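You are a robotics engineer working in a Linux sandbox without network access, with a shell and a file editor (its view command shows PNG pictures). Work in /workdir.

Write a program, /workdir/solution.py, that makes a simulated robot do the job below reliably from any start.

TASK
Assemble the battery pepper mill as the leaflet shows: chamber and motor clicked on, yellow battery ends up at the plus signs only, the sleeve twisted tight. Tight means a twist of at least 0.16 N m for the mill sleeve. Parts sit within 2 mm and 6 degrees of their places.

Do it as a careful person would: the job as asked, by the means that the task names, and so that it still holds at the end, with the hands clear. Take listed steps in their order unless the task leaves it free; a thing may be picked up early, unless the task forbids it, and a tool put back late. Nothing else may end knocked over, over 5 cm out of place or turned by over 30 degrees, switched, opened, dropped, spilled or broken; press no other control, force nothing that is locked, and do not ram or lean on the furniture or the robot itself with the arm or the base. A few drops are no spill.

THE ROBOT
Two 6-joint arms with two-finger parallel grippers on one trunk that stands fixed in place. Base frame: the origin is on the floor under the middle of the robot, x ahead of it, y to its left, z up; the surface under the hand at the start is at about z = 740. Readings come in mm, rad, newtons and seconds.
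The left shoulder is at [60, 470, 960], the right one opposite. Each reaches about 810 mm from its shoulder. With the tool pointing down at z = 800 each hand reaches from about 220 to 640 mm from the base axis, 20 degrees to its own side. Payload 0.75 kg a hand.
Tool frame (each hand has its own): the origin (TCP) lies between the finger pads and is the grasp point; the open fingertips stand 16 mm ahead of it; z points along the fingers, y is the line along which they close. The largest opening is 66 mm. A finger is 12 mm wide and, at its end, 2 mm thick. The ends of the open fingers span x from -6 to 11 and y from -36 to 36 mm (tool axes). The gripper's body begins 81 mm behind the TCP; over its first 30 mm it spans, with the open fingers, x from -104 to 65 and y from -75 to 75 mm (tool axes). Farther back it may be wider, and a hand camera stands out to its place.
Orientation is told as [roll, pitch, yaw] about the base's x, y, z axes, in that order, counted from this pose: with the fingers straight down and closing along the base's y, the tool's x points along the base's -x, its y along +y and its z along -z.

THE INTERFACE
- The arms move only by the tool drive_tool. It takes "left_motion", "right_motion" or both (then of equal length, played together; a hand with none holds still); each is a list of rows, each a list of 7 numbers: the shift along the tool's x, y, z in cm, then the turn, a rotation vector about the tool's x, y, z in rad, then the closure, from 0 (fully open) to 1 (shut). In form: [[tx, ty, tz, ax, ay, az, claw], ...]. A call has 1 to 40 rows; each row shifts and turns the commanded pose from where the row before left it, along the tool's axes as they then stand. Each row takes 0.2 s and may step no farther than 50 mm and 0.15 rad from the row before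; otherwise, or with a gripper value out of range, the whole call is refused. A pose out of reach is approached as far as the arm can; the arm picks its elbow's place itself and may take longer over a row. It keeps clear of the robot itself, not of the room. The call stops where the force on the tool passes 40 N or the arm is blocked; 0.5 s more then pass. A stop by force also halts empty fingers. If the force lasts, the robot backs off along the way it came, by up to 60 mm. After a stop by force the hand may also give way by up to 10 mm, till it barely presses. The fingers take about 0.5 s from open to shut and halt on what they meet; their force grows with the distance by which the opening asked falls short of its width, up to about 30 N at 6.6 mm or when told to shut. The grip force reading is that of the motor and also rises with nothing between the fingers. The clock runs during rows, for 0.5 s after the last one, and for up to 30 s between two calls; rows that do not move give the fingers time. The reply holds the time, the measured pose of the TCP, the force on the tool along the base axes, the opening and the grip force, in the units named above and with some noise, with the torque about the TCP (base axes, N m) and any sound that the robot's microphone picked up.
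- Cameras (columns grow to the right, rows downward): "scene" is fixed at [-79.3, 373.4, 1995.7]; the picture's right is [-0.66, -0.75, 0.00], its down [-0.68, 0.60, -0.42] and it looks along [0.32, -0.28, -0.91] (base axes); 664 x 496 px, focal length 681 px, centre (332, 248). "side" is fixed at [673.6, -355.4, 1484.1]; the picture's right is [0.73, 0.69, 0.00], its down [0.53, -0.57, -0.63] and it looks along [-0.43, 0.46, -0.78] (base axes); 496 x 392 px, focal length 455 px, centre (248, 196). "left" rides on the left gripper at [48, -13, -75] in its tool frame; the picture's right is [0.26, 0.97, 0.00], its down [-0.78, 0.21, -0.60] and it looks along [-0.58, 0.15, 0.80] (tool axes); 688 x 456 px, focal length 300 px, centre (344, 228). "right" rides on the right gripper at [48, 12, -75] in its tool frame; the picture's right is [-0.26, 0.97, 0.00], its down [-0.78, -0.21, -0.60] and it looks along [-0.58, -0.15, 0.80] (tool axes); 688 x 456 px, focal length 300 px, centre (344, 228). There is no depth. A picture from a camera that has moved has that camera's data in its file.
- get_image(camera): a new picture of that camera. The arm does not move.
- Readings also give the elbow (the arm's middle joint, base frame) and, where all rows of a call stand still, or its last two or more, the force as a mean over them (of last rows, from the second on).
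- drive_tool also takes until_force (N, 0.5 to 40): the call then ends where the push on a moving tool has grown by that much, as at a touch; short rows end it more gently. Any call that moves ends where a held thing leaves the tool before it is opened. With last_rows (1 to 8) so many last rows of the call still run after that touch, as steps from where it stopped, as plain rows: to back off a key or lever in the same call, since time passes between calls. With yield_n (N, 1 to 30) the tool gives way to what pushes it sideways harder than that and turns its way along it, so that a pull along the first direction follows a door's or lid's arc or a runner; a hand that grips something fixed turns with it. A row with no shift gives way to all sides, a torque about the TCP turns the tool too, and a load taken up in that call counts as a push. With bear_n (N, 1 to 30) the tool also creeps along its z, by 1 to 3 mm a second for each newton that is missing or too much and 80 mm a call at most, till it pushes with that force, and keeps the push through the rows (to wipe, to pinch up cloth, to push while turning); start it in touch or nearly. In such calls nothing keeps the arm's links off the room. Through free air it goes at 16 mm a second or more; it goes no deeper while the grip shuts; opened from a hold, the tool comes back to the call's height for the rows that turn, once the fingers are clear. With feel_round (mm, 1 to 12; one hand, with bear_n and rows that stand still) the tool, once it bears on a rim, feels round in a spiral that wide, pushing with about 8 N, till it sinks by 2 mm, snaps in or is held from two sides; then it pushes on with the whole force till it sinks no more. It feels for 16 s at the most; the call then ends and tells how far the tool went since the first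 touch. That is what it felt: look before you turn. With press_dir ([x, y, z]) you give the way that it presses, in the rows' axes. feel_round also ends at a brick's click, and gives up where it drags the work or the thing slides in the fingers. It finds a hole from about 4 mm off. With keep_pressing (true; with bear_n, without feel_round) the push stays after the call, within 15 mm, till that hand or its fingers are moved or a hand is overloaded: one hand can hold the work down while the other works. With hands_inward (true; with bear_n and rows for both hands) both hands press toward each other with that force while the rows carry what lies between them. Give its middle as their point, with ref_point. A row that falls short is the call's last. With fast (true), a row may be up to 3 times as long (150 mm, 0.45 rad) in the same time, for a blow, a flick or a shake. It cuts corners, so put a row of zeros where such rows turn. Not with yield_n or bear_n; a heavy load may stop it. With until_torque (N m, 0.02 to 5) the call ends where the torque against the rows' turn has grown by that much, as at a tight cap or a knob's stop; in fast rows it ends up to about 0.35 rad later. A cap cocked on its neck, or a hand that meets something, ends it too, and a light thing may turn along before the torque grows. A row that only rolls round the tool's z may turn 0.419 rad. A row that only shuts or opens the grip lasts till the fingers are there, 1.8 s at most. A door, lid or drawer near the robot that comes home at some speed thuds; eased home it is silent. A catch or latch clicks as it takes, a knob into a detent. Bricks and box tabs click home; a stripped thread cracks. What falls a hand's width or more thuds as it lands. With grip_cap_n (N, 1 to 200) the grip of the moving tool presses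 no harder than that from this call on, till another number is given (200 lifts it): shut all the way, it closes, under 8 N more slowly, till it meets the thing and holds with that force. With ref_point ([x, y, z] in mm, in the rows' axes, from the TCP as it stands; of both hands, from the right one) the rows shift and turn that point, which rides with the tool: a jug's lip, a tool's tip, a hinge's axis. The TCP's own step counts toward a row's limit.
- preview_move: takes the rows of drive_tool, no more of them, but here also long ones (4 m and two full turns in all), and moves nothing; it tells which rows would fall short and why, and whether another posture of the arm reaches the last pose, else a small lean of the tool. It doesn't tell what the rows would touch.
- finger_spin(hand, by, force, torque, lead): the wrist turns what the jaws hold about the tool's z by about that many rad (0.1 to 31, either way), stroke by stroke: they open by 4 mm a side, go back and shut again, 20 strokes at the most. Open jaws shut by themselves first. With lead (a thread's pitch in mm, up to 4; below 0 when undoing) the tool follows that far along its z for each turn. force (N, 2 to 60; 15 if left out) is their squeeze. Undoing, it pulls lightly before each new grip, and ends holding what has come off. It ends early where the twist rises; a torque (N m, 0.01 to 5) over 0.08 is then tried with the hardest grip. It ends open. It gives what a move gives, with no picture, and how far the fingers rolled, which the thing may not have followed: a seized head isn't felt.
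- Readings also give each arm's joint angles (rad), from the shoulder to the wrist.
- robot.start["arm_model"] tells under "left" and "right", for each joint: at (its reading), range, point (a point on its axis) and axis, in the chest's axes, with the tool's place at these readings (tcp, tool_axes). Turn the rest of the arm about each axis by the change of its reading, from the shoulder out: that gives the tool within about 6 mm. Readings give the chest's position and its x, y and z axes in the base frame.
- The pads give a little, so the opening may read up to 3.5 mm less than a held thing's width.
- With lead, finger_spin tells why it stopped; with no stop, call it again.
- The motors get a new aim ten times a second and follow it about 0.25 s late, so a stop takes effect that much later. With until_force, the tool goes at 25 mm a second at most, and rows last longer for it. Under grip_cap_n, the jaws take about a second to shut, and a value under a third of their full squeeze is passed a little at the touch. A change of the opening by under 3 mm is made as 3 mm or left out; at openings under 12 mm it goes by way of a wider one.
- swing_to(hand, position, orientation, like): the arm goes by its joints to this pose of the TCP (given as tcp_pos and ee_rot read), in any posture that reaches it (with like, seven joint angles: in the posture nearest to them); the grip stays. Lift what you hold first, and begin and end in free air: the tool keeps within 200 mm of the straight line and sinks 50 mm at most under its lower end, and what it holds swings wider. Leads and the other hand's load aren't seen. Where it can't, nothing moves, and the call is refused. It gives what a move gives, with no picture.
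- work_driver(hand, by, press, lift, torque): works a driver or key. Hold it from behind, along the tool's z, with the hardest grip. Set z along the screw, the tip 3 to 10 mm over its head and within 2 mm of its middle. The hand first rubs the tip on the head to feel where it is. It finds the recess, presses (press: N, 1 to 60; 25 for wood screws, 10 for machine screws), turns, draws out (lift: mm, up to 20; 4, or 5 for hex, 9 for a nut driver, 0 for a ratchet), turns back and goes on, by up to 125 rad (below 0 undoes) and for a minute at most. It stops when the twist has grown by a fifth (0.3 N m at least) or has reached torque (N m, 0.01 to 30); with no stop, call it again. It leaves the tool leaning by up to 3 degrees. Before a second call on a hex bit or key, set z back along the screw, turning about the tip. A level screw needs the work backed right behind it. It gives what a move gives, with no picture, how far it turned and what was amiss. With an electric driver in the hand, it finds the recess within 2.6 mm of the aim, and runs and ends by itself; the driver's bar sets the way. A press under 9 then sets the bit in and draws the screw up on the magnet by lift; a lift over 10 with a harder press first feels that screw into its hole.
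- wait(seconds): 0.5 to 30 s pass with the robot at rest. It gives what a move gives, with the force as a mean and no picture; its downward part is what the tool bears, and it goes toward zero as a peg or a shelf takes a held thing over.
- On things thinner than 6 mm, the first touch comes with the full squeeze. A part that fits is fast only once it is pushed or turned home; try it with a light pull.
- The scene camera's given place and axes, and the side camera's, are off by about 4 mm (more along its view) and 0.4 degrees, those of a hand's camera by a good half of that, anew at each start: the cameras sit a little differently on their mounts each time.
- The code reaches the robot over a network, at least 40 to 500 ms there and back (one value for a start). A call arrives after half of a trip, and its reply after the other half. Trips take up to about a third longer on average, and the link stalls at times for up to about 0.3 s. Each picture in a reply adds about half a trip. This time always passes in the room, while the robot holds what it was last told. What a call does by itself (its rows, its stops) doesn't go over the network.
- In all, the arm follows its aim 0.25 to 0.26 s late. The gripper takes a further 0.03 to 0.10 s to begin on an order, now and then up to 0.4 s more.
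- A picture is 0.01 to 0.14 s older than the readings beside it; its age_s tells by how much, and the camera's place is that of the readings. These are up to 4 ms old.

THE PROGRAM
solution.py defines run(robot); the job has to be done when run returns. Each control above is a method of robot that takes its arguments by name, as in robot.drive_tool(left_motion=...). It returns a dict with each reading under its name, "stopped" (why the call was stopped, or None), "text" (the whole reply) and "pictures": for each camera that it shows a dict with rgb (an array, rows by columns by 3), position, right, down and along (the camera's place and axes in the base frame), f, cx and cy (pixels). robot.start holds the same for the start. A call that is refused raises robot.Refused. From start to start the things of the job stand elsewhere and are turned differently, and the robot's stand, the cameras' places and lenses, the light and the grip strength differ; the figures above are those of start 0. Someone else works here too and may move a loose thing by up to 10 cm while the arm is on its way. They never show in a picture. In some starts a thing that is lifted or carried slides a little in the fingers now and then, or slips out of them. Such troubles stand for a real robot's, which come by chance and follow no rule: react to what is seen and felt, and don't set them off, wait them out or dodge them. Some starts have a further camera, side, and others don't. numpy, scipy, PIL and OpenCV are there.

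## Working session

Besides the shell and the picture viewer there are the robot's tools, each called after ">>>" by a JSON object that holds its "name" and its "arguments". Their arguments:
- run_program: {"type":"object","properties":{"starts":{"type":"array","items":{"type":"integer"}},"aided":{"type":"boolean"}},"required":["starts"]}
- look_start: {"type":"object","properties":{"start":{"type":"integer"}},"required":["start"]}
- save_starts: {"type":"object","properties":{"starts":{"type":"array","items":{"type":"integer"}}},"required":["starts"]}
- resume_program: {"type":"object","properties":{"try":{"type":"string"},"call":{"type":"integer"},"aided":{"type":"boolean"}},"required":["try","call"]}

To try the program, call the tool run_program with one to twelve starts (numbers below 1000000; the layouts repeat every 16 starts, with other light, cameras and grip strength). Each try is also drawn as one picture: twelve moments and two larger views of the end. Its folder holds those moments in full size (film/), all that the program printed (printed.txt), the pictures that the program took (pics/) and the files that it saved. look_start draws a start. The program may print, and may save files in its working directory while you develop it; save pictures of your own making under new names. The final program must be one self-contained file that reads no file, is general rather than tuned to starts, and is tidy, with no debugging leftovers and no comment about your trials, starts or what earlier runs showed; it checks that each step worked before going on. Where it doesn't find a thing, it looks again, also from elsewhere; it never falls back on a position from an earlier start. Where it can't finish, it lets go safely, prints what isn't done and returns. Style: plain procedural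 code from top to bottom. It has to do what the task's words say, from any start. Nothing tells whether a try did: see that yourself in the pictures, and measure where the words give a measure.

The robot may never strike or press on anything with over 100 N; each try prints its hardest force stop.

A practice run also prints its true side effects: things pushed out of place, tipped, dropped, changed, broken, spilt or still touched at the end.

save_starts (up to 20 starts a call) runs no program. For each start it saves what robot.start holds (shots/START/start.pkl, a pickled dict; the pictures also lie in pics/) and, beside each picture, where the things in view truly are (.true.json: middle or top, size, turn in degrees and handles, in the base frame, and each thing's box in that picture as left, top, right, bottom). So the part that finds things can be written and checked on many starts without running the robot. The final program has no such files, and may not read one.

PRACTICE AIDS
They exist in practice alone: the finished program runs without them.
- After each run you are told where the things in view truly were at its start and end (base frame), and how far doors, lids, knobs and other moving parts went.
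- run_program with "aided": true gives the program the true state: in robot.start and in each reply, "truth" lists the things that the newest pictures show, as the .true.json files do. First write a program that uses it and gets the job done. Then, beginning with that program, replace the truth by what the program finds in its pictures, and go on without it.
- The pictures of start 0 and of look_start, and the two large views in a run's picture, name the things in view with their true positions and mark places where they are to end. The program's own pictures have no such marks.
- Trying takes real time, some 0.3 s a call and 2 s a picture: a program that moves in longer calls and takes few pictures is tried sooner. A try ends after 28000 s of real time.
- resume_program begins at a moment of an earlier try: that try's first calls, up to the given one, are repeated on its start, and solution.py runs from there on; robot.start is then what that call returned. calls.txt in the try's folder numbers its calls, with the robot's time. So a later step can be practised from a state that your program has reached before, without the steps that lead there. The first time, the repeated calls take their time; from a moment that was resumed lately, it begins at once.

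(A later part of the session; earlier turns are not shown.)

```bash
cd /workdir; cat dev/src/d_shape.py dev/src/f_fit.py
```

```text
# ---------------------------------------------------------------- shapes of the parts

GRAIN, BORDER = 0.25, 40.0


def ring_points(radius, height, azimuth):
    radius, height, azimuth = np.broadcast_arrays(radius, height, azimuth)
    return np.stack([radius * np.cos(azimuth), radius * np.sin(azimuth), height], axis=-1)


def revolve(name, outline, zones, marks=None):
    """A round part. Its outline runs counterclockwise as (radius, height, chamfer) corners.

    Zones tell its colours from one height to another; marks are further edges on its surface.
    """
    outline = np.array(outline, float)
    corners, chamfers = outline[:, :2], outline[:, 2]
    ways = unit(np.roll(corners, -1, axis=0) - corners)
    radius, height = corners.max(axis=0)
    half = round((radius + BORDER) / GRAIN)
    solid = np.zeros((round((height + 2 * BORDER) / GRAIN), 2 * half), np.uint8)
    for side in (1, -1):
        cv2.fillPoly(solid, [np.rint((corners * [side, 1] + [0, BORDER]) / GRAIN + [half, 0]).astype(np.int32)], 1)
    field = GRAIN * (ndimage.distance_transform_edt(1 - solid) - ndimage.distance_transform_edt(solid))
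    heights = steps(0.5, height - 0.5, 12)
    radii = [GRAIN * np.flatnonzero(solid[round((h + BORDER) / GRAIN), half:])[-1] for h in heights]
    skin = [ring_points(r, h, steps(0, 2 * np.pi, 12 / (r + 6))[1:]) for r, h in zip(radii, heights)]
    return Record(name=name, corners=corners, chamfers=chamfers, ways=ways, normals=ways[:, ::-1] * [1, -1],
                  radius=radius, height=height, field=field[:, half:].astype(np.float32),
                  skin=np.concatenate(skin), zones=zones, marks=marks)


def shape_distance(shape, points):
    """Signed distance of points (in the part's frame) from its surface."""
    rows, columns = shape.field.shape
    radius, height = np.hypot(points[..., 0], points[..., 1]), points[..., 2]
    row = np.clip((height + BORDER) / GRAIN + 0.5, 0, rows - 1).astype(int)
    column = np.clip(radius / GRAIN + 0.5, 0, columns - 1).astype(int)
    return np.maximum(shape.field[row, column],
                      np.maximum(radius - shape.radius, np.abs(height - shape.height / 2) - shape.height / 2))


# The motor's x axis points at a plus label. The wells at the plus labels come first.
WELL_AZIMUTHS = np.radians([0, 180, 90, 270])
WELLS = ring_points(12.7, 105.0, WELL_AZIMUTHS)
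LABEL_FROM, LABEL_TO, LABEL_SPAN = 80.0, 104.0, 0.39


def motor_marks():
    """Points, directions and normals along the rims of the wells and the borders of the labels."""
    around, across = np.arange(20) * np.pi / 10, np.linspace(-0.7, 0.7, 5) * LABEL_SPAN
    heights, marks = np.linspace(LABEL_FROM + 3, LABEL_TO - 3, 6), []
    for well, azimuth in zip(WELLS, WELL_AZIMUTHS):
        marks.append((well + ring_points(8.4, 0.0, around), ring_points(1.0, 0.0, around + np.pi / 2), UP))
        marks.append((ring_points(22.9, LABEL_FROM, azimuth + across),
                      ring_points(1.0, 0.0, azimuth + across + np.pi / 2), heading(azimuth)))
        for border in (azimuth - LABEL_SPAN, azimuth + LABEL_SPAN):
            marks.append((ring_points(22.9, heights, border), UP, heading(border)))
    return np.concatenate([np.broadcast_arrays(*mark) for mark in marks], axis=1)


FOOT = revolve('foot', [(0, 0, 0), (26, 0, 0.6), (26, 33, 0.3), (21.8, 33, 0), (21.8, 41, 1), (13.3, 41, 1.2),
                        (13.3, 25, 0), (0, 25, 0)], [(['red'], 0, 41)])
RING = revolve('burr ring', [(8.3, 0, 0.5), (13, 0, 0.8), (13, 16, 0.8), (8.3, 16, 1.2)], [(['steel'], 0, 16)])
SHAFT = revolve('burr shaft', [(0, 0, 0), (8, 0, 0.6), (8, 6.5, 0), (3.9, 18, 0), (2.8, 18, 0), (2.8, 27, 0),
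                               (5.6, 29, 0), (5.6, 42, 0), (2.8, 42, 0), (2.8, 55.5, 0), (1.4, 58, 0), (0, 58, 0)],
                [(['steel'], 0, 18), (['steel'], 22, 58)])
CHAMBER = revolve('chamber', [(22, 0, 0), (25.3, 0, 0), (26, 37, 0), (26, 45, 0.6), (22, 45, 1.2), (22, 37, 0)],
                  [(['steel'], 0, 45)])
MOTOR = revolve('motor', [(0, 3, 0), (3.3, 3, 0), (5.8, 0, 0), (21.7, 0, 1), (21.7, 7, 0), (26, 7, 0.5), (26, 11, 0.5),
                          (22.8, 11, 0), (22.8, 105, 0.8), (0, 105, 0)],
                [(['dark'], 0, 75), (['dark', 'green', 'yellow'], 75, 105)], motor_marks())
BATTERY = revolve('battery', [(0, 0, 0), (7, 0, 0.5), (7, 35, 0), (7, 49.2, 0.6), (2.7, 49.2, 0), (2.7, 50.3, 0),
                              (0, 50.3, 0)], [(['green'], 0, 35), (['yellow'], 35, 49)])
SLEEVE = revolve('sleeve', [(23.1, 0, 0.8), (26, 0, 0.3), (26, 124, 0), (24.4, 130, 0), (18.6, 138, 0), (10, 138, 0),
                            (10, 146, 1), (0, 146, 0), (0, 115, 0), (23.1, 115, 0)], [(['red'], 0, 138)])


# ---------------------------------------------------------------- shape of a gripper

def hull(corners):
    corners = np.array(corners, float)
    return Record(corners=corners, planes=np.unique(ConvexHull(corners).equations.round(5), axis=0))


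def convex(sections, spacing):
    """A convex solid through rectangles (z, x from, x to, y from, y to), with points all over its skin."""
    sections = np.array(sorted(sections), float)
    solid, skin = hull([(x, y, s[0]) for s in sections for x in s[1:3] for y in s[3:5]]), []
    for z in steps(sections[0, 0], sections[-1, 0], spacing):
        x0, x1, y0, y1 = (np.interp(z, sections[:, 0], sections[:, i]) for i in range(1, 5))
        skin += [(x, y, z) for x in steps(x0, x1, spacing) for y in steps(y0, y1, spacing)
                 if x in (x0, x1) or y in (y0, y1) or z in sections[[0, -1], 0]]
    solid.skin = np.array(skin)
    return solid


def solid_distance(solid, points):
    """Signed distance from a convex solid; near its edges it comes out a little short."""
    return (points @ solid.planes[:, :3].T + solid.planes[:, 3]).max(axis=-1)


# The finger on the tool's +y side when shut, its pad, and the rest of the gripper.
FINGERTIP = 16.0
FINGER = [convex([(16.5, 0, 8, 0, 2), (0, -4, 11.5, 1.5, 9), (-20, -13, 16, 3, 18), (-42, -20, 21, 5, 25)], 8),
          convex([(-38, -19, 22, 5, 24), (-44, -23, 26, 5, 27), (-57, -24, 26, 5, 31), (-72, -22, 21, 5, 36)], 17)]
PAD = convex([(FINGERTIP, -6, 8, 0, 2), (0, -6, 10, 0, 2)], 4)
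BODY = [convex([(-70, -24, 24, -76, 76), (-102, -36, 30, -76, 76)], 18),
        convex([(-68, 38, 60, -24, 24), (-92, 25, 65, -24, 24)], 17),
        convex([(-92, -104, -85, -24, 24), (-112, -106, -20, -24, 24), (-140, -85, -20, -24, 24)], 25),
        convex([(-100, -40, 26, -24, 24), (-150, -38, 38, -38, 38), (-225, -38, 38, -38, 38)], 32)]


def crosses(solid, origin, ends, margin):
    """Which of the straight lines from the origin to the ends pass through a convex solid."""
    normals = solid.planes[:, :3]
    outside = normals @ origin + solid.planes[:, 3] - margin
    rate = (ends - origin) @ normals.T
    at = -outside / np.where(np.abs(rate) < 1e-9, 1e-9, rate)
    return np.where(rate < 0, at, 0).max(axis=-1) < np.where(rate >= 0, at, 1).min(axis=-1).clip(max=1)


def behind_grippers(view, points, margin=1.0):
    """Which points a gripper hides in a picture."""
    hidden = np.zeros(len(points), bool)
    for hand, (pos, rot, width) in view.hands.items():
        origin, ends = (view.pos - pos) @ rot, (points - pos) @ rot
        for side in (1, -1):
            flip, gap = np.array([1, side, 1]), np.array([0, width / 2, 0])
            for solid in FINGER:
                hidden |= crosses(solid, origin * flip - gap, ends * flip - gap, margin)
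        if hand != view.camera:
            for solid in BODY:
                hidden |= crosses(solid, origin, ends, margin + 2)
    return hidden


def covered_pixels(view, solids=()):
    """The pixels of a picture that show a gripper or one of these solids."""
    rows, columns = view.rgb.shape[:2]
    grid = np.stack(np.meshgrid(np.arange(4, columns, 8), np.arange(4, rows, 8)), axis=-1)
    ends = view.pos + 2000 * rays(view, grid).reshape(-1, 3)
    hidden = behind_grippers(view, ends, 1.5)
    for solid in solids:
        hidden |= crosses(solid, view.pos, ends, 3.0)
    return cv2.resize(hidden.reshape(grid.shape[:2]).astype(np.uint8), (columns, rows),
                      interpolation=cv2.INTER_NEAREST)


# ---------------------------------------------------------------- fitting a part to pictures

MARCH = np.r_[np.arange(1.0, 8, 1.0), 8 * 1.12 ** np.arange(24)]


def new_part(shape, pos, rot):
    """A part whose pose is given in the base frame, or in the tool frame of the hand that holds it."""
    return Record(shape=shape, pos=np.array(pos, float), rot=rot, hand=None, score=0.0)


def middle(part):
    return part.pos + part.rot[:, 2] * part.shape.height / 2


def carrier(part, view=None):
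    """The frame that a part's pose is given in, now or at the time of a picture."""
    if part.hand is None:
        return np.zeros(3), np.eye(3)
    return tool_pose(part.hand) if view is None else view.hands[part.hand][:2]


def world_pose(part, view=None):
    pos, rot = carrier(part, view)
    return pos + rot @ part.pos, rot @ part.rot


def model_edges(shape, eye, spacing):
    """Points on the edges that face the eye (part's frame), the edges' directions, and outward normals."""
    count = int(np.clip(2 * np.pi * shape.radius / spacing, 16, 72))
    azimuth = (np.arange(count) + 0.5)[:, None] * 2 * np.pi / count
    sight = np.stack(np.broadcast_arrays(eye[0] * np.cos(azimuth) + eye[1] * np.sin(azimuth), eye[2]),
                     axis=-1) - shape.corners
    way_in, normal_in = np.roll(shape.ways, 1, axis=0), np.roll(shape.normals, 1, axis=0)
    bisector = unit(normal_in + shape.normals)
    before, after, across = ((sight * n).sum(axis=-1) > 0 for n in (normal_in, shape.normals, bisector))
    early = shape.corners - shape.chamfers[:, None] * way_in
    late = shape.corners + shape.chamfers[:, None] * shape.ways
    on_wall = np.where(np.abs(normal_in[:, :1]) > np.abs(shape.normals[:, :1]), early, late)
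    spot = np.where((before == after)[..., None], 0.7 * on_wall + 0.15 * (early + late),
                    np.where((before == across)[..., None], late, early))
    shown = (before | after) & (shape.corners[:, 0] > 0)
    shown &= np.diff(np.floor(np.arange(count + 1)[:, None] * shape.corners[:, 0] / shape.radius), axis=0) > 0
    points = [ring_points(spot[..., 0], spot[..., 1], azimuth)[shown]]
    ways = [ring_points(np.ones(len(early)), 0.0, azimuth + np.pi / 2)[shown]]
    normals = [ring_points(bisector[:, 0], bisector[:, 1], azimuth)[shown]]
    for a, b, normal in zip(late, np.roll(early, -1, axis=0), shape.normals):
        cosine = (a[0] - normal[1] * (eye[2] - a[1]) / max(normal[0], 1e-6)) / max(np.hypot(*eye[:2]), 1e-6)
        if normal[0] > 0.3 and abs(cosine) < 0.97:
            count = int(norm(b - a) / spacing + 0.7)
            line = a + (b - a) * (np.arange(count)[:, None] + 0.5) / max(count, 1)
            for angle in np.arctan2(eye[1], eye[0]) + np.arccos(cosine) * np.array([1, -1]):
                points.append(ring_points(line[:, 0], line[:, 1], angle))
                ways.append(np.tile(ring_points(*unit(b - a), angle), (count, 1)))
                normals.append(np.tile(ring_points(*normal, angle), (count, 1)))
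    edges = np.array([np.concatenate(points), np.concatenate(ways), np.concatenate(normals)])
    if shape.marks is not None:
        facing = (unit(eye - shape.marks[0]) * shape.marks[2]).sum(axis=1) > 0.25
        edges = np.concatenate([edges, shape.marks[:, facing]], axis=1)
    return edges


def behind_part(part, view, points):
    """Which points (base frame) a part hides in a picture. Clear plastic hides nothing."""
    pos, rot = world_pose(part, view)
    local, shape = (points - pos) @ rot, part.shape
    toward = unit((view.pos - pos) @ rot - local)
    centre = np.array([0, 0, shape.height / 2]) - local
    along, size = (centre * toward).sum(axis=1), np.hypot(shape.radius, shape.height / 2)
    near = ((centre ** 2).sum(axis=1) - along ** 2 < size ** 2) & (along > -size)
    lengths = (along[near, None] - size).clip(min=0) + MARCH
    marched = local[near, None] + lengths[..., None] * toward[near, None]
    inside = shape_distance(shape, marched) < 0
    if shape is CHAMBER:
        inside &= marched[..., 2] > 37
    near[near] = inside.any(axis=1)
    return near


def visible(view, points, parts):
    """Which points a picture shows, with the grippers and these parts in the way."""
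    shown = in_picture(view, *project(view, points))
    shown[shown] = ~behind_grippers(view, points[shown])
    for part in parts:
        shown[shown] = ~behind_part(part, view, points[shown])
    return shown


def turn_to_labels(motor, views, others):
    """Turns the motor's model about its axis until its labels lie on those in the pictures."""
    azimuths = np.radians(np.arange(0, 360, 3))
    sign, seen = np.zeros(len(azimuths)), np.zeros(len(azimuths))
    for view, height in itertools.product(views, (LABEL_FROM + 3, LABEL_TO - 3)):
        pos, rot = world_pose(motor, view)
        points = pos + ring_points(23.0, height, azimuths) @ rot.T
        facing = (unit(view.pos - points) * (ring_points(1.0, 0.0, azimuths) @ rot.T)).sum(axis=1)
        weight, pixels = facing.clip(min=0) * visible(view, points, others), project(view, points)[0][None]
        sign += weight * (sample(layers(view)['yellow'], pixels) - sample(layers(view)['green'], pixels))[0] / 255
        seen += weight
    off = azimuths[:60, None] - azimuths
    pattern = np.sign(np.cos(2 * off)) * (np.abs(wrap(4 * off)) < 4 * LABEL_SPAN)
    match = 2 * pattern @ sign - np.abs(pattern) @ seen
    if np.abs(sign).sum() > 3:
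        motor.rot = motor.rot @ about(2, wrap(2 * azimuths[match.argmax()]) / 2)


def edge_evidence(part, pivot, view, drift, others, spread):
    """For each visible edge point: how it moves with the pose and with the picture, and the edges near it.

    The drift is the number of pixels by which the whole picture is taken to be shifted.
    """
    pos, rot = world_pose(part, view)
    origin, frame = carrier(part, view)
    pixel_size = max(norm(origin + frame @ middle(part) - view.pos), 60) / view.f
    points, ways, normals = (a @ rot.T for a in model_edges(part.shape, (view.pos - pos) @ rot, 4 * pixel_size))
    keep = visible(view, pos + points + 0.6 * normals, others)
    if keep.sum() < 6:
        return None
    points, ways = pos + points[keep], ways[keep]
    pixels, depth = project(view, points)
    by_point = pixel_slopes(view, pixels, depth)
    along = unit(np.einsum('nij,nj->ni', by_point, ways))
    across = along[:, ::-1] * [1, -1]
    by_shift = np.einsum('ni,nij->nj', across, by_point)
    slopes = np.c_[by_shift @ frame, np.cross(points - origin - frame @ pivot, by_shift) @ frame, across]
    reach = int(np.clip(2 * np.percentile(norm(slopes * spread), 80) + 3, 4, 30))
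    offsets = np.arange(-reach, reach + 1.0)
    line = (pixels + drift)[:, None] + offsets[:, None] * across[:, None]
    strip = [sample(layers(view)['tone'], line + k * along[:, None]) for k in (-1.5, 0, 1.5)]
    strength = norm(np.gradient(sum(strip), axis=1)) / 3
    lengthwise = norm(strip[2] - strip[0]) / 3
    left, mid, right = strength[:, :-2], strength[:, 1:-1], strength[:, 2:]
    clean = (mid - 1.5 * lengthwise[:, 1:-1]).clip(min=0)
    weight = np.where((mid > left) & (mid >= right), clean ** 2 / (clean ** 2 + 3.0 ** 2), 0)
    colours = [colour for zone in part.shape.zones for colour in zone[0]]
    if 'steel' not in colours:
        likeness = sample(colour_map(view, colours), line)
        weight *= 0.2 + 0.8 * ndimage.maximum_filter1d(likeness, 5, axis=1)[:, 1:-1] / 255
    found = offsets[1:-1] + np.clip(0.5 * (left - right) / np.minimum(left - 2 * mid + right, -1e-6), -1, 1)
    best = np.argsort(-weight, axis=1)[:, :5]
    return slopes, np.take_along_axis(found, best, axis=1), np.take_along_axis(weight, best, axis=1)


def best_shift(slopes, found, weight, pull, starts):
    """The change that lays most edge points on edges, in units of its spread, tried from several starts."""
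    slopes, found, weight = (a.astype(np.float32) for a in (slopes, found, weight))
    shift = np.random.default_rng(0).normal(size=(starts, len(pull))).astype(np.float32)
    shift[0] = 0
    for width in (3.0, 2.5, 2.0, 1.6, 1.3, 1.0, 0.8, 0.7) if starts > 1 else (1.0, 0.8, 0.7, 0.7):
        match = weight / (1 + ((found - (shift @ slopes.T)[:, :, None]) / (2 * width)) ** 2) ** 3
        kept = np.argsort(-match.max(axis=2).mean(axis=1))[:max(1, len(shift) * 3 // 4)]
        share = match[kept] / (match[kept].sum(axis=2, keepdims=True) + 0.3) / (10 * width ** 2)
        normal = (slopes.T * share.sum(axis=2)[:, None]) @ slopes + np.eye(len(pull))
        shift = np.linalg.solve(normal, ((share * found).sum(axis=2) @ slopes + pull)[..., None])[..., 0]
        shift = shift.astype(np.float32)
    return shift[0], np.linalg.inv(normal[0])


def fit_groups(groups, views, others=(), slop=0.4, starts=30):
    """Moves rigid groups of parts to where their edges lie in the pictures, and scores each part from 0 to 1.

    A group is a list of parts with its spread, which tells how far it may be off: shifts, and turns
    about its first part's middle, in its carrier's axes. All pictures but the last may themselves
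    be off by the slop. Gives the covariance of the groups' poses.
    """
    parts, first = [part for group, _ in groups for part in group], 6 * len(groups)
    others = parts + [other for other in others if other not in parts]
    slops = [slop * view.f / max(norm(world_pose(parts[0], view)[0] - view.pos), 80) for view in views[:-1]]
    spreads = np.concatenate([spread for _, spread in groups] + [np.repeat(slops + [1e-3], 2)])
    total = np.zeros(len(spreads))
    for stage in range(3):
        evidence = []
        for (g, (group, _)), (v, view) in itertools.product(enumerate(groups), enumerate(views)):
            columns = np.r_[6 * g:6 * g + 6, first + 2 * v:first + 2 * v + 2]
            for part in group:
                part.score, part.support = 0.0, 0
                seen = edge_evidence(part, middle(group[0]), view, total[columns[6:]], others,
                                     spreads[columns] * (stage == 0))
                if seen:
                    evidence.append((np.full(len(seen[0]), parts.index(part)),
                                     seen[0] @ np.diag(spreads)[columns], *seen[1:]))
        if not evidence:
            return np.diag(spreads[:first] ** 2)
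        owner, slopes, found, weight = (np.concatenate(e) for e in zip(*evidence))
        some = slice(None, None, len(slopes) // 700 + 1 if stage == 0 else 1)
        shift, doubt = best_shift(slopes[some], found[some], weight[some], -total / spreads, 1 if stage else starts)
        total += shift * spreads
        for (group, _), change in zip(groups, (shift * spreads)[:first].reshape(-1, 6)):
            centre, rot = middle(group[0]), turn(change[3:])
            for part in group:
                part.pos, part.rot = centre + change[:3] + rot @ (part.pos - centre), rot @ part.rot
    match = (weight / (1 + ((found - (slopes @ shift)[:, None]) / 1.6) ** 2) ** 2).max(axis=1)
    for i, part in enumerate(parts):
        part.support = (owner == i).sum()
        part.score = match[owner == i].sum() / (part.support + 10)
    print('DEV fit', [(p.shape.name, round(float(p.score), 2), int(p.support)) for p in parts], (total[:first].reshape(-1, 6) * [1, 1, 1, 57.3, 57.3, 57.3]).round(1).tolist(), total[first:-2].round(1)) if LOUD else 0  # DEV
    return (doubt * np.outer(spreads, spreads))[:first, :first]


def fit_part(part, views, shift, swing, others=(), **options):
    """Fits one part that may be off by about this shift and swing in any direction. Gives its score."""
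    if part.shape is MOTOR:
        turn_to_labels(part, views, [other for other in others if other is not part])
    fit_groups([([part], np.r_[np.ones(3) * shift, np.ones(3) * swing])], views, others, **options)
    return part.score
```

```bash
cd /workdir; cat dev/src/g_find.py dev/src/h_plan.py dev/src/i_look.py
```

```text
# ---------------------------------------------------------------- finding things on the table

AREA_LOW, AREA_HIGH = np.array([160.0, -480.0]), np.array([740.0, 600.0])
CELL = 2.0
STANDING = (FOOT, RING, SHAFT, CHAMBER)


def mean_colours(views, points, colours):
    """How like each colour some points look, on average over the pictures that show them."""
    flat = points.reshape(-1, 3).astype(np.float32)
    total, count = np.zeros((len(flat), len(colours)), np.float32), np.full(len(flat), len(views) / 30, np.float32)
    for view in views:
        pixels, depth = project(view, flat)
        index = np.flatnonzero(in_picture(view, pixels, depth))
        columns, rows = np.rint(pixels[index]).astype(int).T
        clear = covered_pixels(view, WORLD.stands)[rows, columns] == 0
        total[index[clear]] += np.dstack([layers(view)[c] for c in colours])[rows[clear], columns[clear]]
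        count[index[clear]] += 1
    return {c: (total[:, i] / count / 255).reshape(points.shape[:-1]) for i, c in enumerate(colours)}


def find_stands(views):
    """The standing leaflets, each from a plane of printed points and the white paper along it."""
    rng, stands = np.random.default_rng(0), []
    points = WORLD.landmarks[WORLD.landmarks[:, 2] > TABLE + 40]
    WORLD.stands = []
    while len(points) >= 12:
        a, b, c = points[rng.integers(len(points), size=(3, 400))]
        normals = unit(np.cross(b - a, c - a) + 1e-9)
        on_plane = np.abs(normals @ points.T - (normals * a).sum(axis=1, keepdims=True)) < 3
        on_plane &= (np.abs(np.abs(normals[:, 2:]) - 0.4) < 0.3)
        printed = points[on_plane[on_plane.sum(axis=1).argmax()]]
        if len(printed) < 12 or np.ptp(printed[:, 2]) < 60:
            break
        centre = np.median(printed, axis=0)
        normal = np.linalg.svd(printed - printed.mean(axis=0), full_matrices=False)[2][2]
        normal *= np.sign(normal[2])
        across = unit(np.cross(UP, normal))
        rising = np.cross(normal, across) / np.cross(normal, across)[2]
        base = centre - normal * np.dot(centre - printed.mean(axis=0), normal) + (TABLE - centre[2]) * rising
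        spots = np.arange(-450.0, 450.0, 5)
        paper = mean_colours(views, base + spots[:, None, None] * across
                             + np.arange(8.0, 40, 4)[:, None] * rising, ['pale'])['pale'].mean(axis=1) > 0.45
        known = np.percentile((printed - base) @ across, [3, 97])
        runs = ndimage.label(ndimage.binary_closing(paper | ((spots > known[0]) & (spots < known[1])), np.ones(7)))[0]
        ends = spots[runs == runs[np.abs(spots - known.mean()).argmin()]][[0, -1]] + [-5, 5]
        ridge = max(printed[:, 2].max() + 15 - TABLE, 265) * rising
        stands.append(hull([base + end * across + step for end in ends
                            for step in (-10 * rising, ridge, ridge * [2, 2, 0] - 10 * UP)]))
        points = points[solid_distance(stands[-1], points) > 15]
    WORLD.stands = stands


def cells(points):
    """Indices into the height map."""
    index = np.clip((points[..., :2] - AREA_LOW) / CELL + 0.5, 0, np.array(WORLD.floor.shape) - 1).astype(int)
    return index[..., 0], index[..., 1]


def grid_points(low, high, step, heights):
    return np.stack(np.meshgrid(np.arange(low[0], high[0], step), np.arange(low[1], high[1], step), heights,
                                indexing='ij'), axis=-1)


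def find_boards(views):
    """The height map of the table with the boards on it."""
    wood = mean_colours(views, grid_points(AREA_LOW, AREA_HIGH, CELL, [BOARD])[:, :, 0], ['board'])['board']
    wood = cv2.morphologyEx(cv2.morphologyEx((wood > 0.4).astype(np.uint8), cv2.MORPH_CLOSE, np.ones((5, 5))),
                            cv2.MORPH_OPEN, np.ones((7, 7)))
    boards = np.zeros_like(wood)
    for outline in cv2.findContours(wood, cv2.RETR_EXTERNAL, cv2.CHAIN_APPROX_SIMPLE)[0]:
        box = cv2.boxPoints(cv2.minAreaRect(outline))
        filled = cv2.contourArea(outline) > 0.7 * cv2.contourArea(box)
        if cv2.contourArea(outline) * CELL ** 2 > 80 * 80:
            cv2.fillPoly(boards, [np.rint(box).astype(np.int32) if filled else outline], 1)
    WORLD.floor = np.where(cv2.dilate(boards, np.ones((3, 3))) > 0, BOARD, TABLE)


def cradle(battery):
    """The four posts that a battery lies between."""
    along, across = battery.rot[:, 2], np.cross(UP, battery.rot[:, 2])
    return [hull([middle(battery) + a * i * along + b * j * across + c * UP
                  for a in (13, 18.5) for b in (7.5, 13) for c in (-9, 2)]) for i in (1, -1) for j in (1, -1)]


def colour_volume(views, low, high, voxel):
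    points = grid_points(low, high, voxel, TABLE + voxel * np.arange(0.5, 24 if voxel > 5 else 20))
    return Record(points=points, voxel=voxel,
                  colours=mean_colours(views, points, ['red', 'green', 'yellow', 'steel', 'dark']))


def take_out(volume, part):
    """Removes the colour that a known part accounts for."""
    local = (volume.points - part.pos) @ part.rot
    within = ((np.hypot(local[..., 0], local[..., 1]) < part.shape.radius + 4)
              & (np.abs(local[..., 2] - part.shape.height / 2) < part.shape.height / 2 + 4))
    for colour in volume.colours.values():
        colour[within] = 0


def upright_to(axes):
    """Rotations that take the z axis to these directions."""
    return about(2, np.arctan2(axes[..., 1], axes[..., 0])) @ about(1, np.arccos(axes[..., 2].clip(-1, 1)))


def resting_height(shape, axes):
    """How high a part's middle lies over its lowest point."""
    rise = axes[..., 2, None]
    return (shape.corners[:, 0] * np.sqrt(1 - rise.clip(-1, 1) ** 2)
            - (shape.corners[:, 1] - shape.height / 2) * rise).max(axis=-1)


def at_rest(shape, centres, axes):
    """The middles of parts with these axes, once they are set down on the table and the boards."""
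    down = unit(axes * axes[:, 2:] - UP + [1e-6, 0, 0])
    heights = np.linspace(-0.5, 0.5, 7) * shape.height
    underside = (centres * [1, 1, 0])[:, None] + heights[:, None] * axes[:, None] + 0.9 * shape.radius * down[:, None]
    return np.c_[centres[:, :2], (WORLD.floor[cells(underside)] - underside[..., 2]).max(axis=1)]


def colour_guesses(shape, volume, count):
    """Likely resting poses of a part: its colours have to fill it and to end at its surface."""
    rng = np.random.default_rng(0)
    cloud = rng.uniform(-1, 1, (40000, 3)) * (np.array([shape.radius, shape.radius, shape.height / 2]) + 12)
    heights = cloud[:, 2] + shape.height / 2
    gaps = shape_distance(shape, np.c_[cloud[:, :2], heights])
    outside = np.abs(cloud[:, 2]) > shape.height / 2
    outside |= norm(cloud[:, :2]) > shape.radius * (shape is not SHAFT)
    fields = [np.maximum.reduce([volume.colours[c] for c in zone[0]]) for zone in shape.zones]
    either = np.maximum.reduce(fields)
    insides = [cloud[(gaps < 0) & (heights > low) & (heights < high)][:40] for _, low, high in shape.zones]
    shell = cloud[outside & (gaps > 5) & (gaps < 12)][:60]

    def scores(centres, axes):
        centres = at_rest(shape, centres, axes)
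        start, turns = centres[:, None] - volume.points[0, 0, 0], upright_to(axes)

        def values(field, points):
            index = np.rint((start + points @ turns.transpose(0, 2, 1)) / volume.voxel).astype(int)
            return field[tuple(np.clip(index, 0, np.array(field.shape) - 1).transpose(2, 0, 1))]
        raised = centres[:, 2] - WORLD.floor[cells(centres)] - resting_height(shape, np.rint(axes * UP))
        return (np.prod([values(*zone).mean(axis=1) for zone in zip(fields, insides)], axis=0) ** (1 / len(fields))
                - 0.7 * np.sqrt((values(either, shell) ** 2).mean(axis=1)) - 0.015 * raised.clip(min=0))

    size = max(2, int(1.3 * shape.radius / volume.voxel))
    peaks = ndimage.uniform_filter(fields[0], size)[:, :, 1:int(45 / volume.voxel)].max(axis=2)
    seeds = volume.points[:, :, 0].reshape(-1, 3)[np.argsort(-peaks.ravel())[:peaks.size // 16]]
    lying = [heading(a) for a in np.arange(16) * np.pi / 8]
    axes = np.array([UP, -UP] + lying + [unit(UP + 0.45 * way) for way in lying[::2]])
    table = np.array([scores(seeds, np.tile(axis, (len(seeds), 1))) for axis in axes])
    best, starts = table.max(axis=0), []
    for _ in range(40):
        i = best.argmax()
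        starts += [np.r_[seeds[i], axes[k]] for k in (0, 1, *np.argsort(-table[2:, i])[:5] + 2)]
        best[norm(seeds - seeds[i]) < 6 + shape.radius / 2] = -1
    centres, axes = np.hsplit(np.array(starts), 2)
    value, upright = scores(centres, axes), np.abs(axes[:, 2]) > 0.99
    for step in 0.96 ** np.arange(60):
        tried = (centres + step * (2 + shape.height / 10) * rng.normal(size=centres.shape),
                 unit(axes + 0.14 * step * rng.normal(size=axes.shape) * [1, 1, 0.3] * ~upright[:, None]))
        gain = scores(*tried)
        better = gain > value
        for kept, new in zip((centres, axes, value), tried + (gain,)):
            kept[better] = new[better]
    centres, guesses = at_rest(shape, centres, axes), []
    rank = value + 0.08 * (axes[:, 2] > 0.99 if shape in STANDING else np.abs(axes[:, 2]) < 0.2)
    while len(guesses) < count and rank.max() > 0.05:
        i = rank.argmax()
        guesses.append(new_part(shape, centres[i] - axes[i] * shape.height / 2, upright_to(axes[i])))
        guesses[-1].colour = value[i]
        near = norm(centres - centres[i]) < 10 + shape.height / 4
        rank[near] -= np.where(axes[near] @ axes[i] > 0.93, 1, 0.04)
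    return guesses


def best_views(part, views, others, count=8):
    """The pictures that show most of a part, and from nearest."""
    cloud = middle(part) + 0.6 * part.shape.radius * np.vstack([np.eye(3), -np.eye(3)])
    worth = [visible(view, cloud, others).mean() / norm(view.pos - middle(part)) for view in views]
    return [views[i] for i in np.argsort(worth)[::-1][:count] if worth[i] > 0]


def flipped(part):
    rot = part.rot @ about(0, np.pi)
    return new_part(part.shape, middle(part) - rot[:, 2] * part.shape.height / 2, rot)


def is_resting(part):
    return TABLE - 4 < middle(part)[2] - resting_height(part.shape, part.rot[:, 2]) < BOARD + 4


def candidates(shape, volume, views, known):
    """Matches for a part that is not among the known ones, the likeliest first."""
    found = []
    for guess in colour_guesses(shape, volume, 24):
        near, swing = best_views(guess, views, known), 3.0 / max(shape.height / 2, shape.radius + 5)
        if not near:
            continue
        fit_part(guess, near, max(2.5, shape.height / 25), swing, known, starts=50)
        twins = [guess]
        if guess.score > 0.12 and shape is not BATTERY:
            twins.append(flipped(guess))
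            if shape.height > 2.5 * shape.radius:
                twins += [new_part(shape, twin.pos + way * shape.height / 9 * twin.rot[:, 2], twin.rot)
                          for twin in twins for way in (1, -1)]
            for twin in twins:
                fit_part(twin, near, 2.5, swing, known)
        part = max(twins, key=lambda twin: twin.score * twin.support ** 0.5 * is_resting(twin))
        part.worth = part.score * min(part.support / 150, 1) + 0.2 * guess.colour
        print('DEV guess', shape.name, middle(part), part.rot[:, 2], '%.2f %.2f %d' % (part.score, guess.colour, part.support), [(round(t.score, 2), t.support) for t in twins])  # DEV
        if is_resting(part):
            found.append(part)
            if part.worth > (0.78 if shape is RING else 0.52):
                break
    return sorted(found, key=lambda part: -part.worth)


# ---------------------------------------------------------------- keeping clear of things

TRUNK = hull([(x, y, z) for x in (-200, 130) for y in (-560, 560) for z in (500, 930)])
LINK = convex([(-30, -40, 40, -40, 40), (330, -40, 40, -40, 40)], 400)
TRAVEL_GAP = 20.0


def arm_solids(hand, q):
    """A hand and its forearm as convex solids, each with the frame that it is given in."""
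    _, joints, pos, rot = chain(hand, q)
    solids = [(solid, pos, rot) for solid in BODY]
    for side in (1, -1):
        solids += [(solid, pos + side * ARM[hand].width / 2 * rot[:, 1], rot * [1, side, 1]) for solid in FINGER]
    for start, end in (joints[1:3], joints[2:4]):
        solids.append((LINK, start, upright_to(unit(end - start))))
    return solids


def clearance(hand, q, width=None, load=None, ignore=(), other=None, aloft=False):
    """The smallest gap between an arm and anything else, for each of some postures.

    The load is the part in the hand, if it is to count; other is the posture of the other arm.
    Aloft, the gap to the table counts for less, so that ways lead high over whatever lies there.
    """
    q, width = np.atleast_2d(q), ARM[hand].width if width is None else width
    finger = np.concatenate([solid.skin for solid in FINGER + [PAD]]) + [0, width / 2, 0]
    local = [finger, finger * [1, -1, 1]] + [solid.skin for solid in BODY]
    local = np.concatenate(local + ([load.pos + load.shape.skin @ load.rot.T] if load else []))
    _, joints, pos, rot = chain(hand, q)
    forearm = joints[:, 2, None] + np.linspace(0, 1, 8)[:, None] * (joints[:, 3] - joints[:, 2])[:, None]
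    points = np.concatenate([pos[:, None] + local @ rot.transpose(0, 2, 1), forearm], axis=1).astype(np.float32)
    padding = np.r_[ramp(local[:, 2], -20, -70) * 6, np.full(8, 42.0)]
    gap = (points[..., 2] - WORLD.floor[cells(points)] - padding) * (0.3 if aloft else 1) + padding
    partner = OTHER[hand]
    things = [(solid, np.zeros(3), np.eye(3)) for solid in WORLD.stands + WORLD.posts + [TRUNK]]
    things += arm_solids(partner, posture(partner) if other is None else other)
    things += [(part.shape, *world_pose(part)) for part in WORLD.parts if part.hand != hand and part not in ignore]
    low, high = points.min(axis=1) - 70, points.max(axis=1) + 70
    for thing, origin, axes in things:
        round_part = hasattr(thing, 'field')
        corners = origin + (thing.skin if round_part else thing.corners) @ axes.T
        near = np.all((low < corners.max(axis=0)) & (high > corners.min(axis=0)), axis=1)
        distance = shape_distance if round_part else solid_distance
        gap[near] = np.minimum(gap[near], distance(thing, (points[near] - origin) @ axes))
    return (gap - padding).min(axis=1)


def sweep(a, b):
    """About how far the gripper's parts go between two postures."""
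    return norm((b - a) * [500, 500, 450, 250, 300, 110])


def plan_path(hand, goal):
    """Postures to pass through on the way to the goal: two random trees, grown until they meet, or None."""
    ends, load = np.array([posture(hand), goal]), ARM[hand].held
    end_gaps = clearance(hand, ends, load=load, aloft=True)

    def free_share(a, b):
        line = np.linspace(a, b, int(sweep(a, b) / 14) + 2)
        needed = (end_gaps - 1.5 + 0.06 * sweep(line[:, None], ends)).min(axis=1).clip(max=TRAVEL_GAP)
        for first in range(0, len(line), 24):
            blocked = clearance(hand, line[first:first + 24], load=load, aloft=True) < needed[first:first + 24]
            if blocked.any():
                return max(first + blocked.argmax() - 2, 0) / (len(line) - 1)
        return 1.0

    def grow(tree, target):
        branch = min(tree, key=lambda b: sweep(b[-1], target))
        share = free_share(branch[-1], target)
        if share > 0:
            tree.append(branch + [branch[-1] + share * (target - branch[-1])])
        return share

    rng, trees = np.random.default_rng(int(WORLD.reply['t'])), [[[ends[0]]], [[ends[1]]]]
    if free_share(*ends) == 1:
        return [goal]
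    for attempt in range(300):
        side = attempt % 2
        target = ends[side] + rng.random() * (ends[1 - side] - ends[side]) * (attempt % 4 > 1)
        target = target + (0.3 + attempt / 100) * rng.normal([0, -0.7, 0, 0, 0, 0], [0.5, 0.4, 0.5, 0.5, 0.5, 0.5])
        if grow(trees[side], target.clip(JOINT_LOW, JOINT_HIGH)) and grow(trees[1 - side], trees[side][-1][-1]) == 1:
            path, short = trees[0][-1] + trees[1][-1][-2::-1], [ends[0]]
            while len(path) > 1:
                skip = next((i for i in range(len(path) - 1, 1, -1) if free_share(path[0], path[i]) == 1), 1)
                path = path[skip:]
                short.append(path[0])
            return short[1:]
    return None


def take_path(hand, path):
    for via in path:
        stopped = follow(hand, [via])
        if stopped:
            raise Trouble(f'the {hand} hand was stopped on its way: {stopped}')
    print('DEV arrived', hand, len(path), (tool_pose(hand)[0] - forward(hand, path[-1])[0]).round(1), np.degrees(norm(turn_vector(tool_pose(hand)[1] @ forward(hand, path[-1])[1].T))).round(1), (1000 * (posture(hand) - path[-1])).round(), path[-1], ARM[hand].slack / PLAY) if LOUD > 2 else 0  # DEV


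def travel(hand, goal):
    """Takes an arm to a posture through free air."""
    path = plan_path(hand, goal)
    if not path:
        raise Trouble(f'there is no free way for the {hand} hand')
    take_path(hand, path)


def parked(hand):
    return mirrored_posture(hand, PARKING)


def park(hand):
    if sweep(posture(hand), parked(hand)) > 40:
        travel(hand, parked(hand))


def line_to(hand, pos, rot, spacing=12.0):
    """Postures along the straight line from the tool's present pose to this one."""
    q, (start, axes), path = posture(hand), tool_pose(hand), []
    swing = turn_vector(rot @ axes.T)
    for share in np.linspace(0, 1, int(max(norm(pos - start), 150 * norm(swing)) / spacing) + 2)[1:]:
        q = posture_near(hand, start + share * (pos - start), turn(share * swing) @ axes, q)
        path.append(q)
    return path


def shift_hand(hand, shift):
    """A straight move that keeps the tool's orientation."""
    pos, rot = tool_pose(hand)
    stopped = follow(hand, line_to(hand, pos + shift, rot), fine=True)
    if stopped:
        raise Trouble(f'the {hand} hand was stopped: {stopped}')


def glide(hand, pos, rot, point, way):
    """Advances a point of the tool along a line to its place in this pose, in short, corrected steps.

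    Tells how far short of it the tool has stayed; that is little unless something blocks it.
    """
    lag, friction = 0.0, 6.0
    for _ in range(80):
        miss = pose_error(hand, pos, rot, point)[0]
        left = miss @ way
        aside, step = miss - left * way, min(left, np.clip(left / 4, 1.5, 8.0))
        TRACE.append('%.1f(%.1f,%.1f|%.0f)' % (left, norm(aside), lag, -ARM[hand].force @ way))  # DEV
        if left < 0.4 or nudge(hand, point, step * way + 0.5 * aside, rot):
            break
        gained, push = left - pose_error(hand, pos, rot, point)[0] @ way, -ARM[hand].force @ way
        lag = lag + step - gained if gained < 0.4 * step else 0.0
        if lag == 0:
            friction = max(push, 0.7 * friction + 0.3 * push)
        elif lag > 14 or (lag > 2 and push > friction + 3):
            break
    print('DEV glide', *TRACE) if LOUD > 1 else 0; TRACE.clear()  # DEV
    return pose_error(hand, pos, rot, point)[0] @ way


# ---------------------------------------------------------------- looking closely

def camera_postures(hand, target, distances):
    """Postures from which a hand's camera sees a point beyond its fingertips."""
    distance, *angles = np.reshape(np.meshgrid(distances, np.arange(0, 360, 20), (0, 15, 30, 50, 70, 90),
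                                               (0, 180, 90, -90)), (4, -1))
    rot, (place, axes) = tool_axes(*np.radians(angles)), camera_mount(hand)
    aim = place + distance[:, None] * (axes @ unit(np.array([0, -0.3, 1])))
    q = inverse(hand, target - np.einsum('nij,nj->ni', rot, aim), rot)
    return q[leeway(q) > 0.08]


def planned_view(hand, q):
    """Where a picture in this posture would be taken from."""
    (pos, rot), (place, axes), partner = forward(hand, q), camera_mount(hand, ARM[hand].mount), OTHER[hand]
    hands = {hand: (pos, rot, ARM[hand].width), partner: (*tool_pose(partner), ARM[partner].width)}
    return Record(camera=hand, pos=pos + rot @ place, rot=rot @ axes, hands=hands, f=300.0,
                  centre=np.array([344, 228]), rgb=np.empty((456, 688, 0)))


def information(eyes, target):
    """How well pictures from these places fix a point, in each direction."""
    sight = eyes - target
    across = np.eye(3) - 0.95 * unit(sight)[..., :, None] * unit(sight)[..., None, :]
    return across * (150 / norm(sight)[..., None, None]) ** 1.5


def look_at(hand, points, views=(), ignore=(), distance=130.0, others=(None,), steepest=1.0):
    """A picture of some points, from where it adds most to the views at hand; None if there is no such place.

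    The parts to ignore hide nothing. The arm stays clear of the other one in each of the other postures.
    """
    target, parts = points.mean(axis=0), [part for part in WORLD.parts if part not in ignore]
    if ARM[hand].width < FULL_OPENING - 3 and not ARM[hand].held:
        set_opening(hand, FULL_OPENING)
    known = 0.03 * np.eye(3) + sum(information(view.pos, target) * visible(view, points, parts).mean()
                                   for view in views)
    q = camera_postures(hand, target, distance * np.array([1, 1.3, 1.7, 2.3]))
    pos, rot = forward(hand, q)
    eyes = pos + rot @ camera_mount(hand)[0]
    gains = information(eyes, target)
    costs = sweep(q, posture(hand)) / 2500 + 6 * (unit(eyes - target)[:, 2] - steepest).clip(min=0)
    hopes, choices = np.log(np.linalg.det(known + gains)) - costs, []
    for i in np.argsort(-hopes):
        if len(choices) > 2 and hopes[i] < max(choices)[0]:
            break
        if all(clearance(hand, q[i], load=ARM[hand].held, other=other)[0] > 22 for other in others):
            share = visible(planned_view(hand, q[i]), points, parts).mean()
            if share > 0.3:
                choices.append((np.log(np.linalg.det(known + share ** 2 * gains[i])) - costs[i], i))
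    for _, i in sorted(choices, reverse=True)[:3]:
        path = plan_path(hand, q[i])
        if path:
            take_path(hand, path)
            return steady_look(hand)
    return None


def steady_look(hand):
    take_readings(WORLD.robot.wait(seconds=0.5))
    return look(hand)


def skin_points(part):
    pos, rot = world_pose(part)
    return pos + part.shape.skin[::len(part.shape.skin) // 30 + 1] @ rot.T


def inspect(hand, part, count, views=()):
    """Takes more close pictures of a part."""
    views = list(views)
    for _ in range(count):
        view = look_at(hand, skin_points(part), views, [part], 110 + 0.5 * part.shape.height, steepest=0.9)
        views += [view] if view else []
    return views
```

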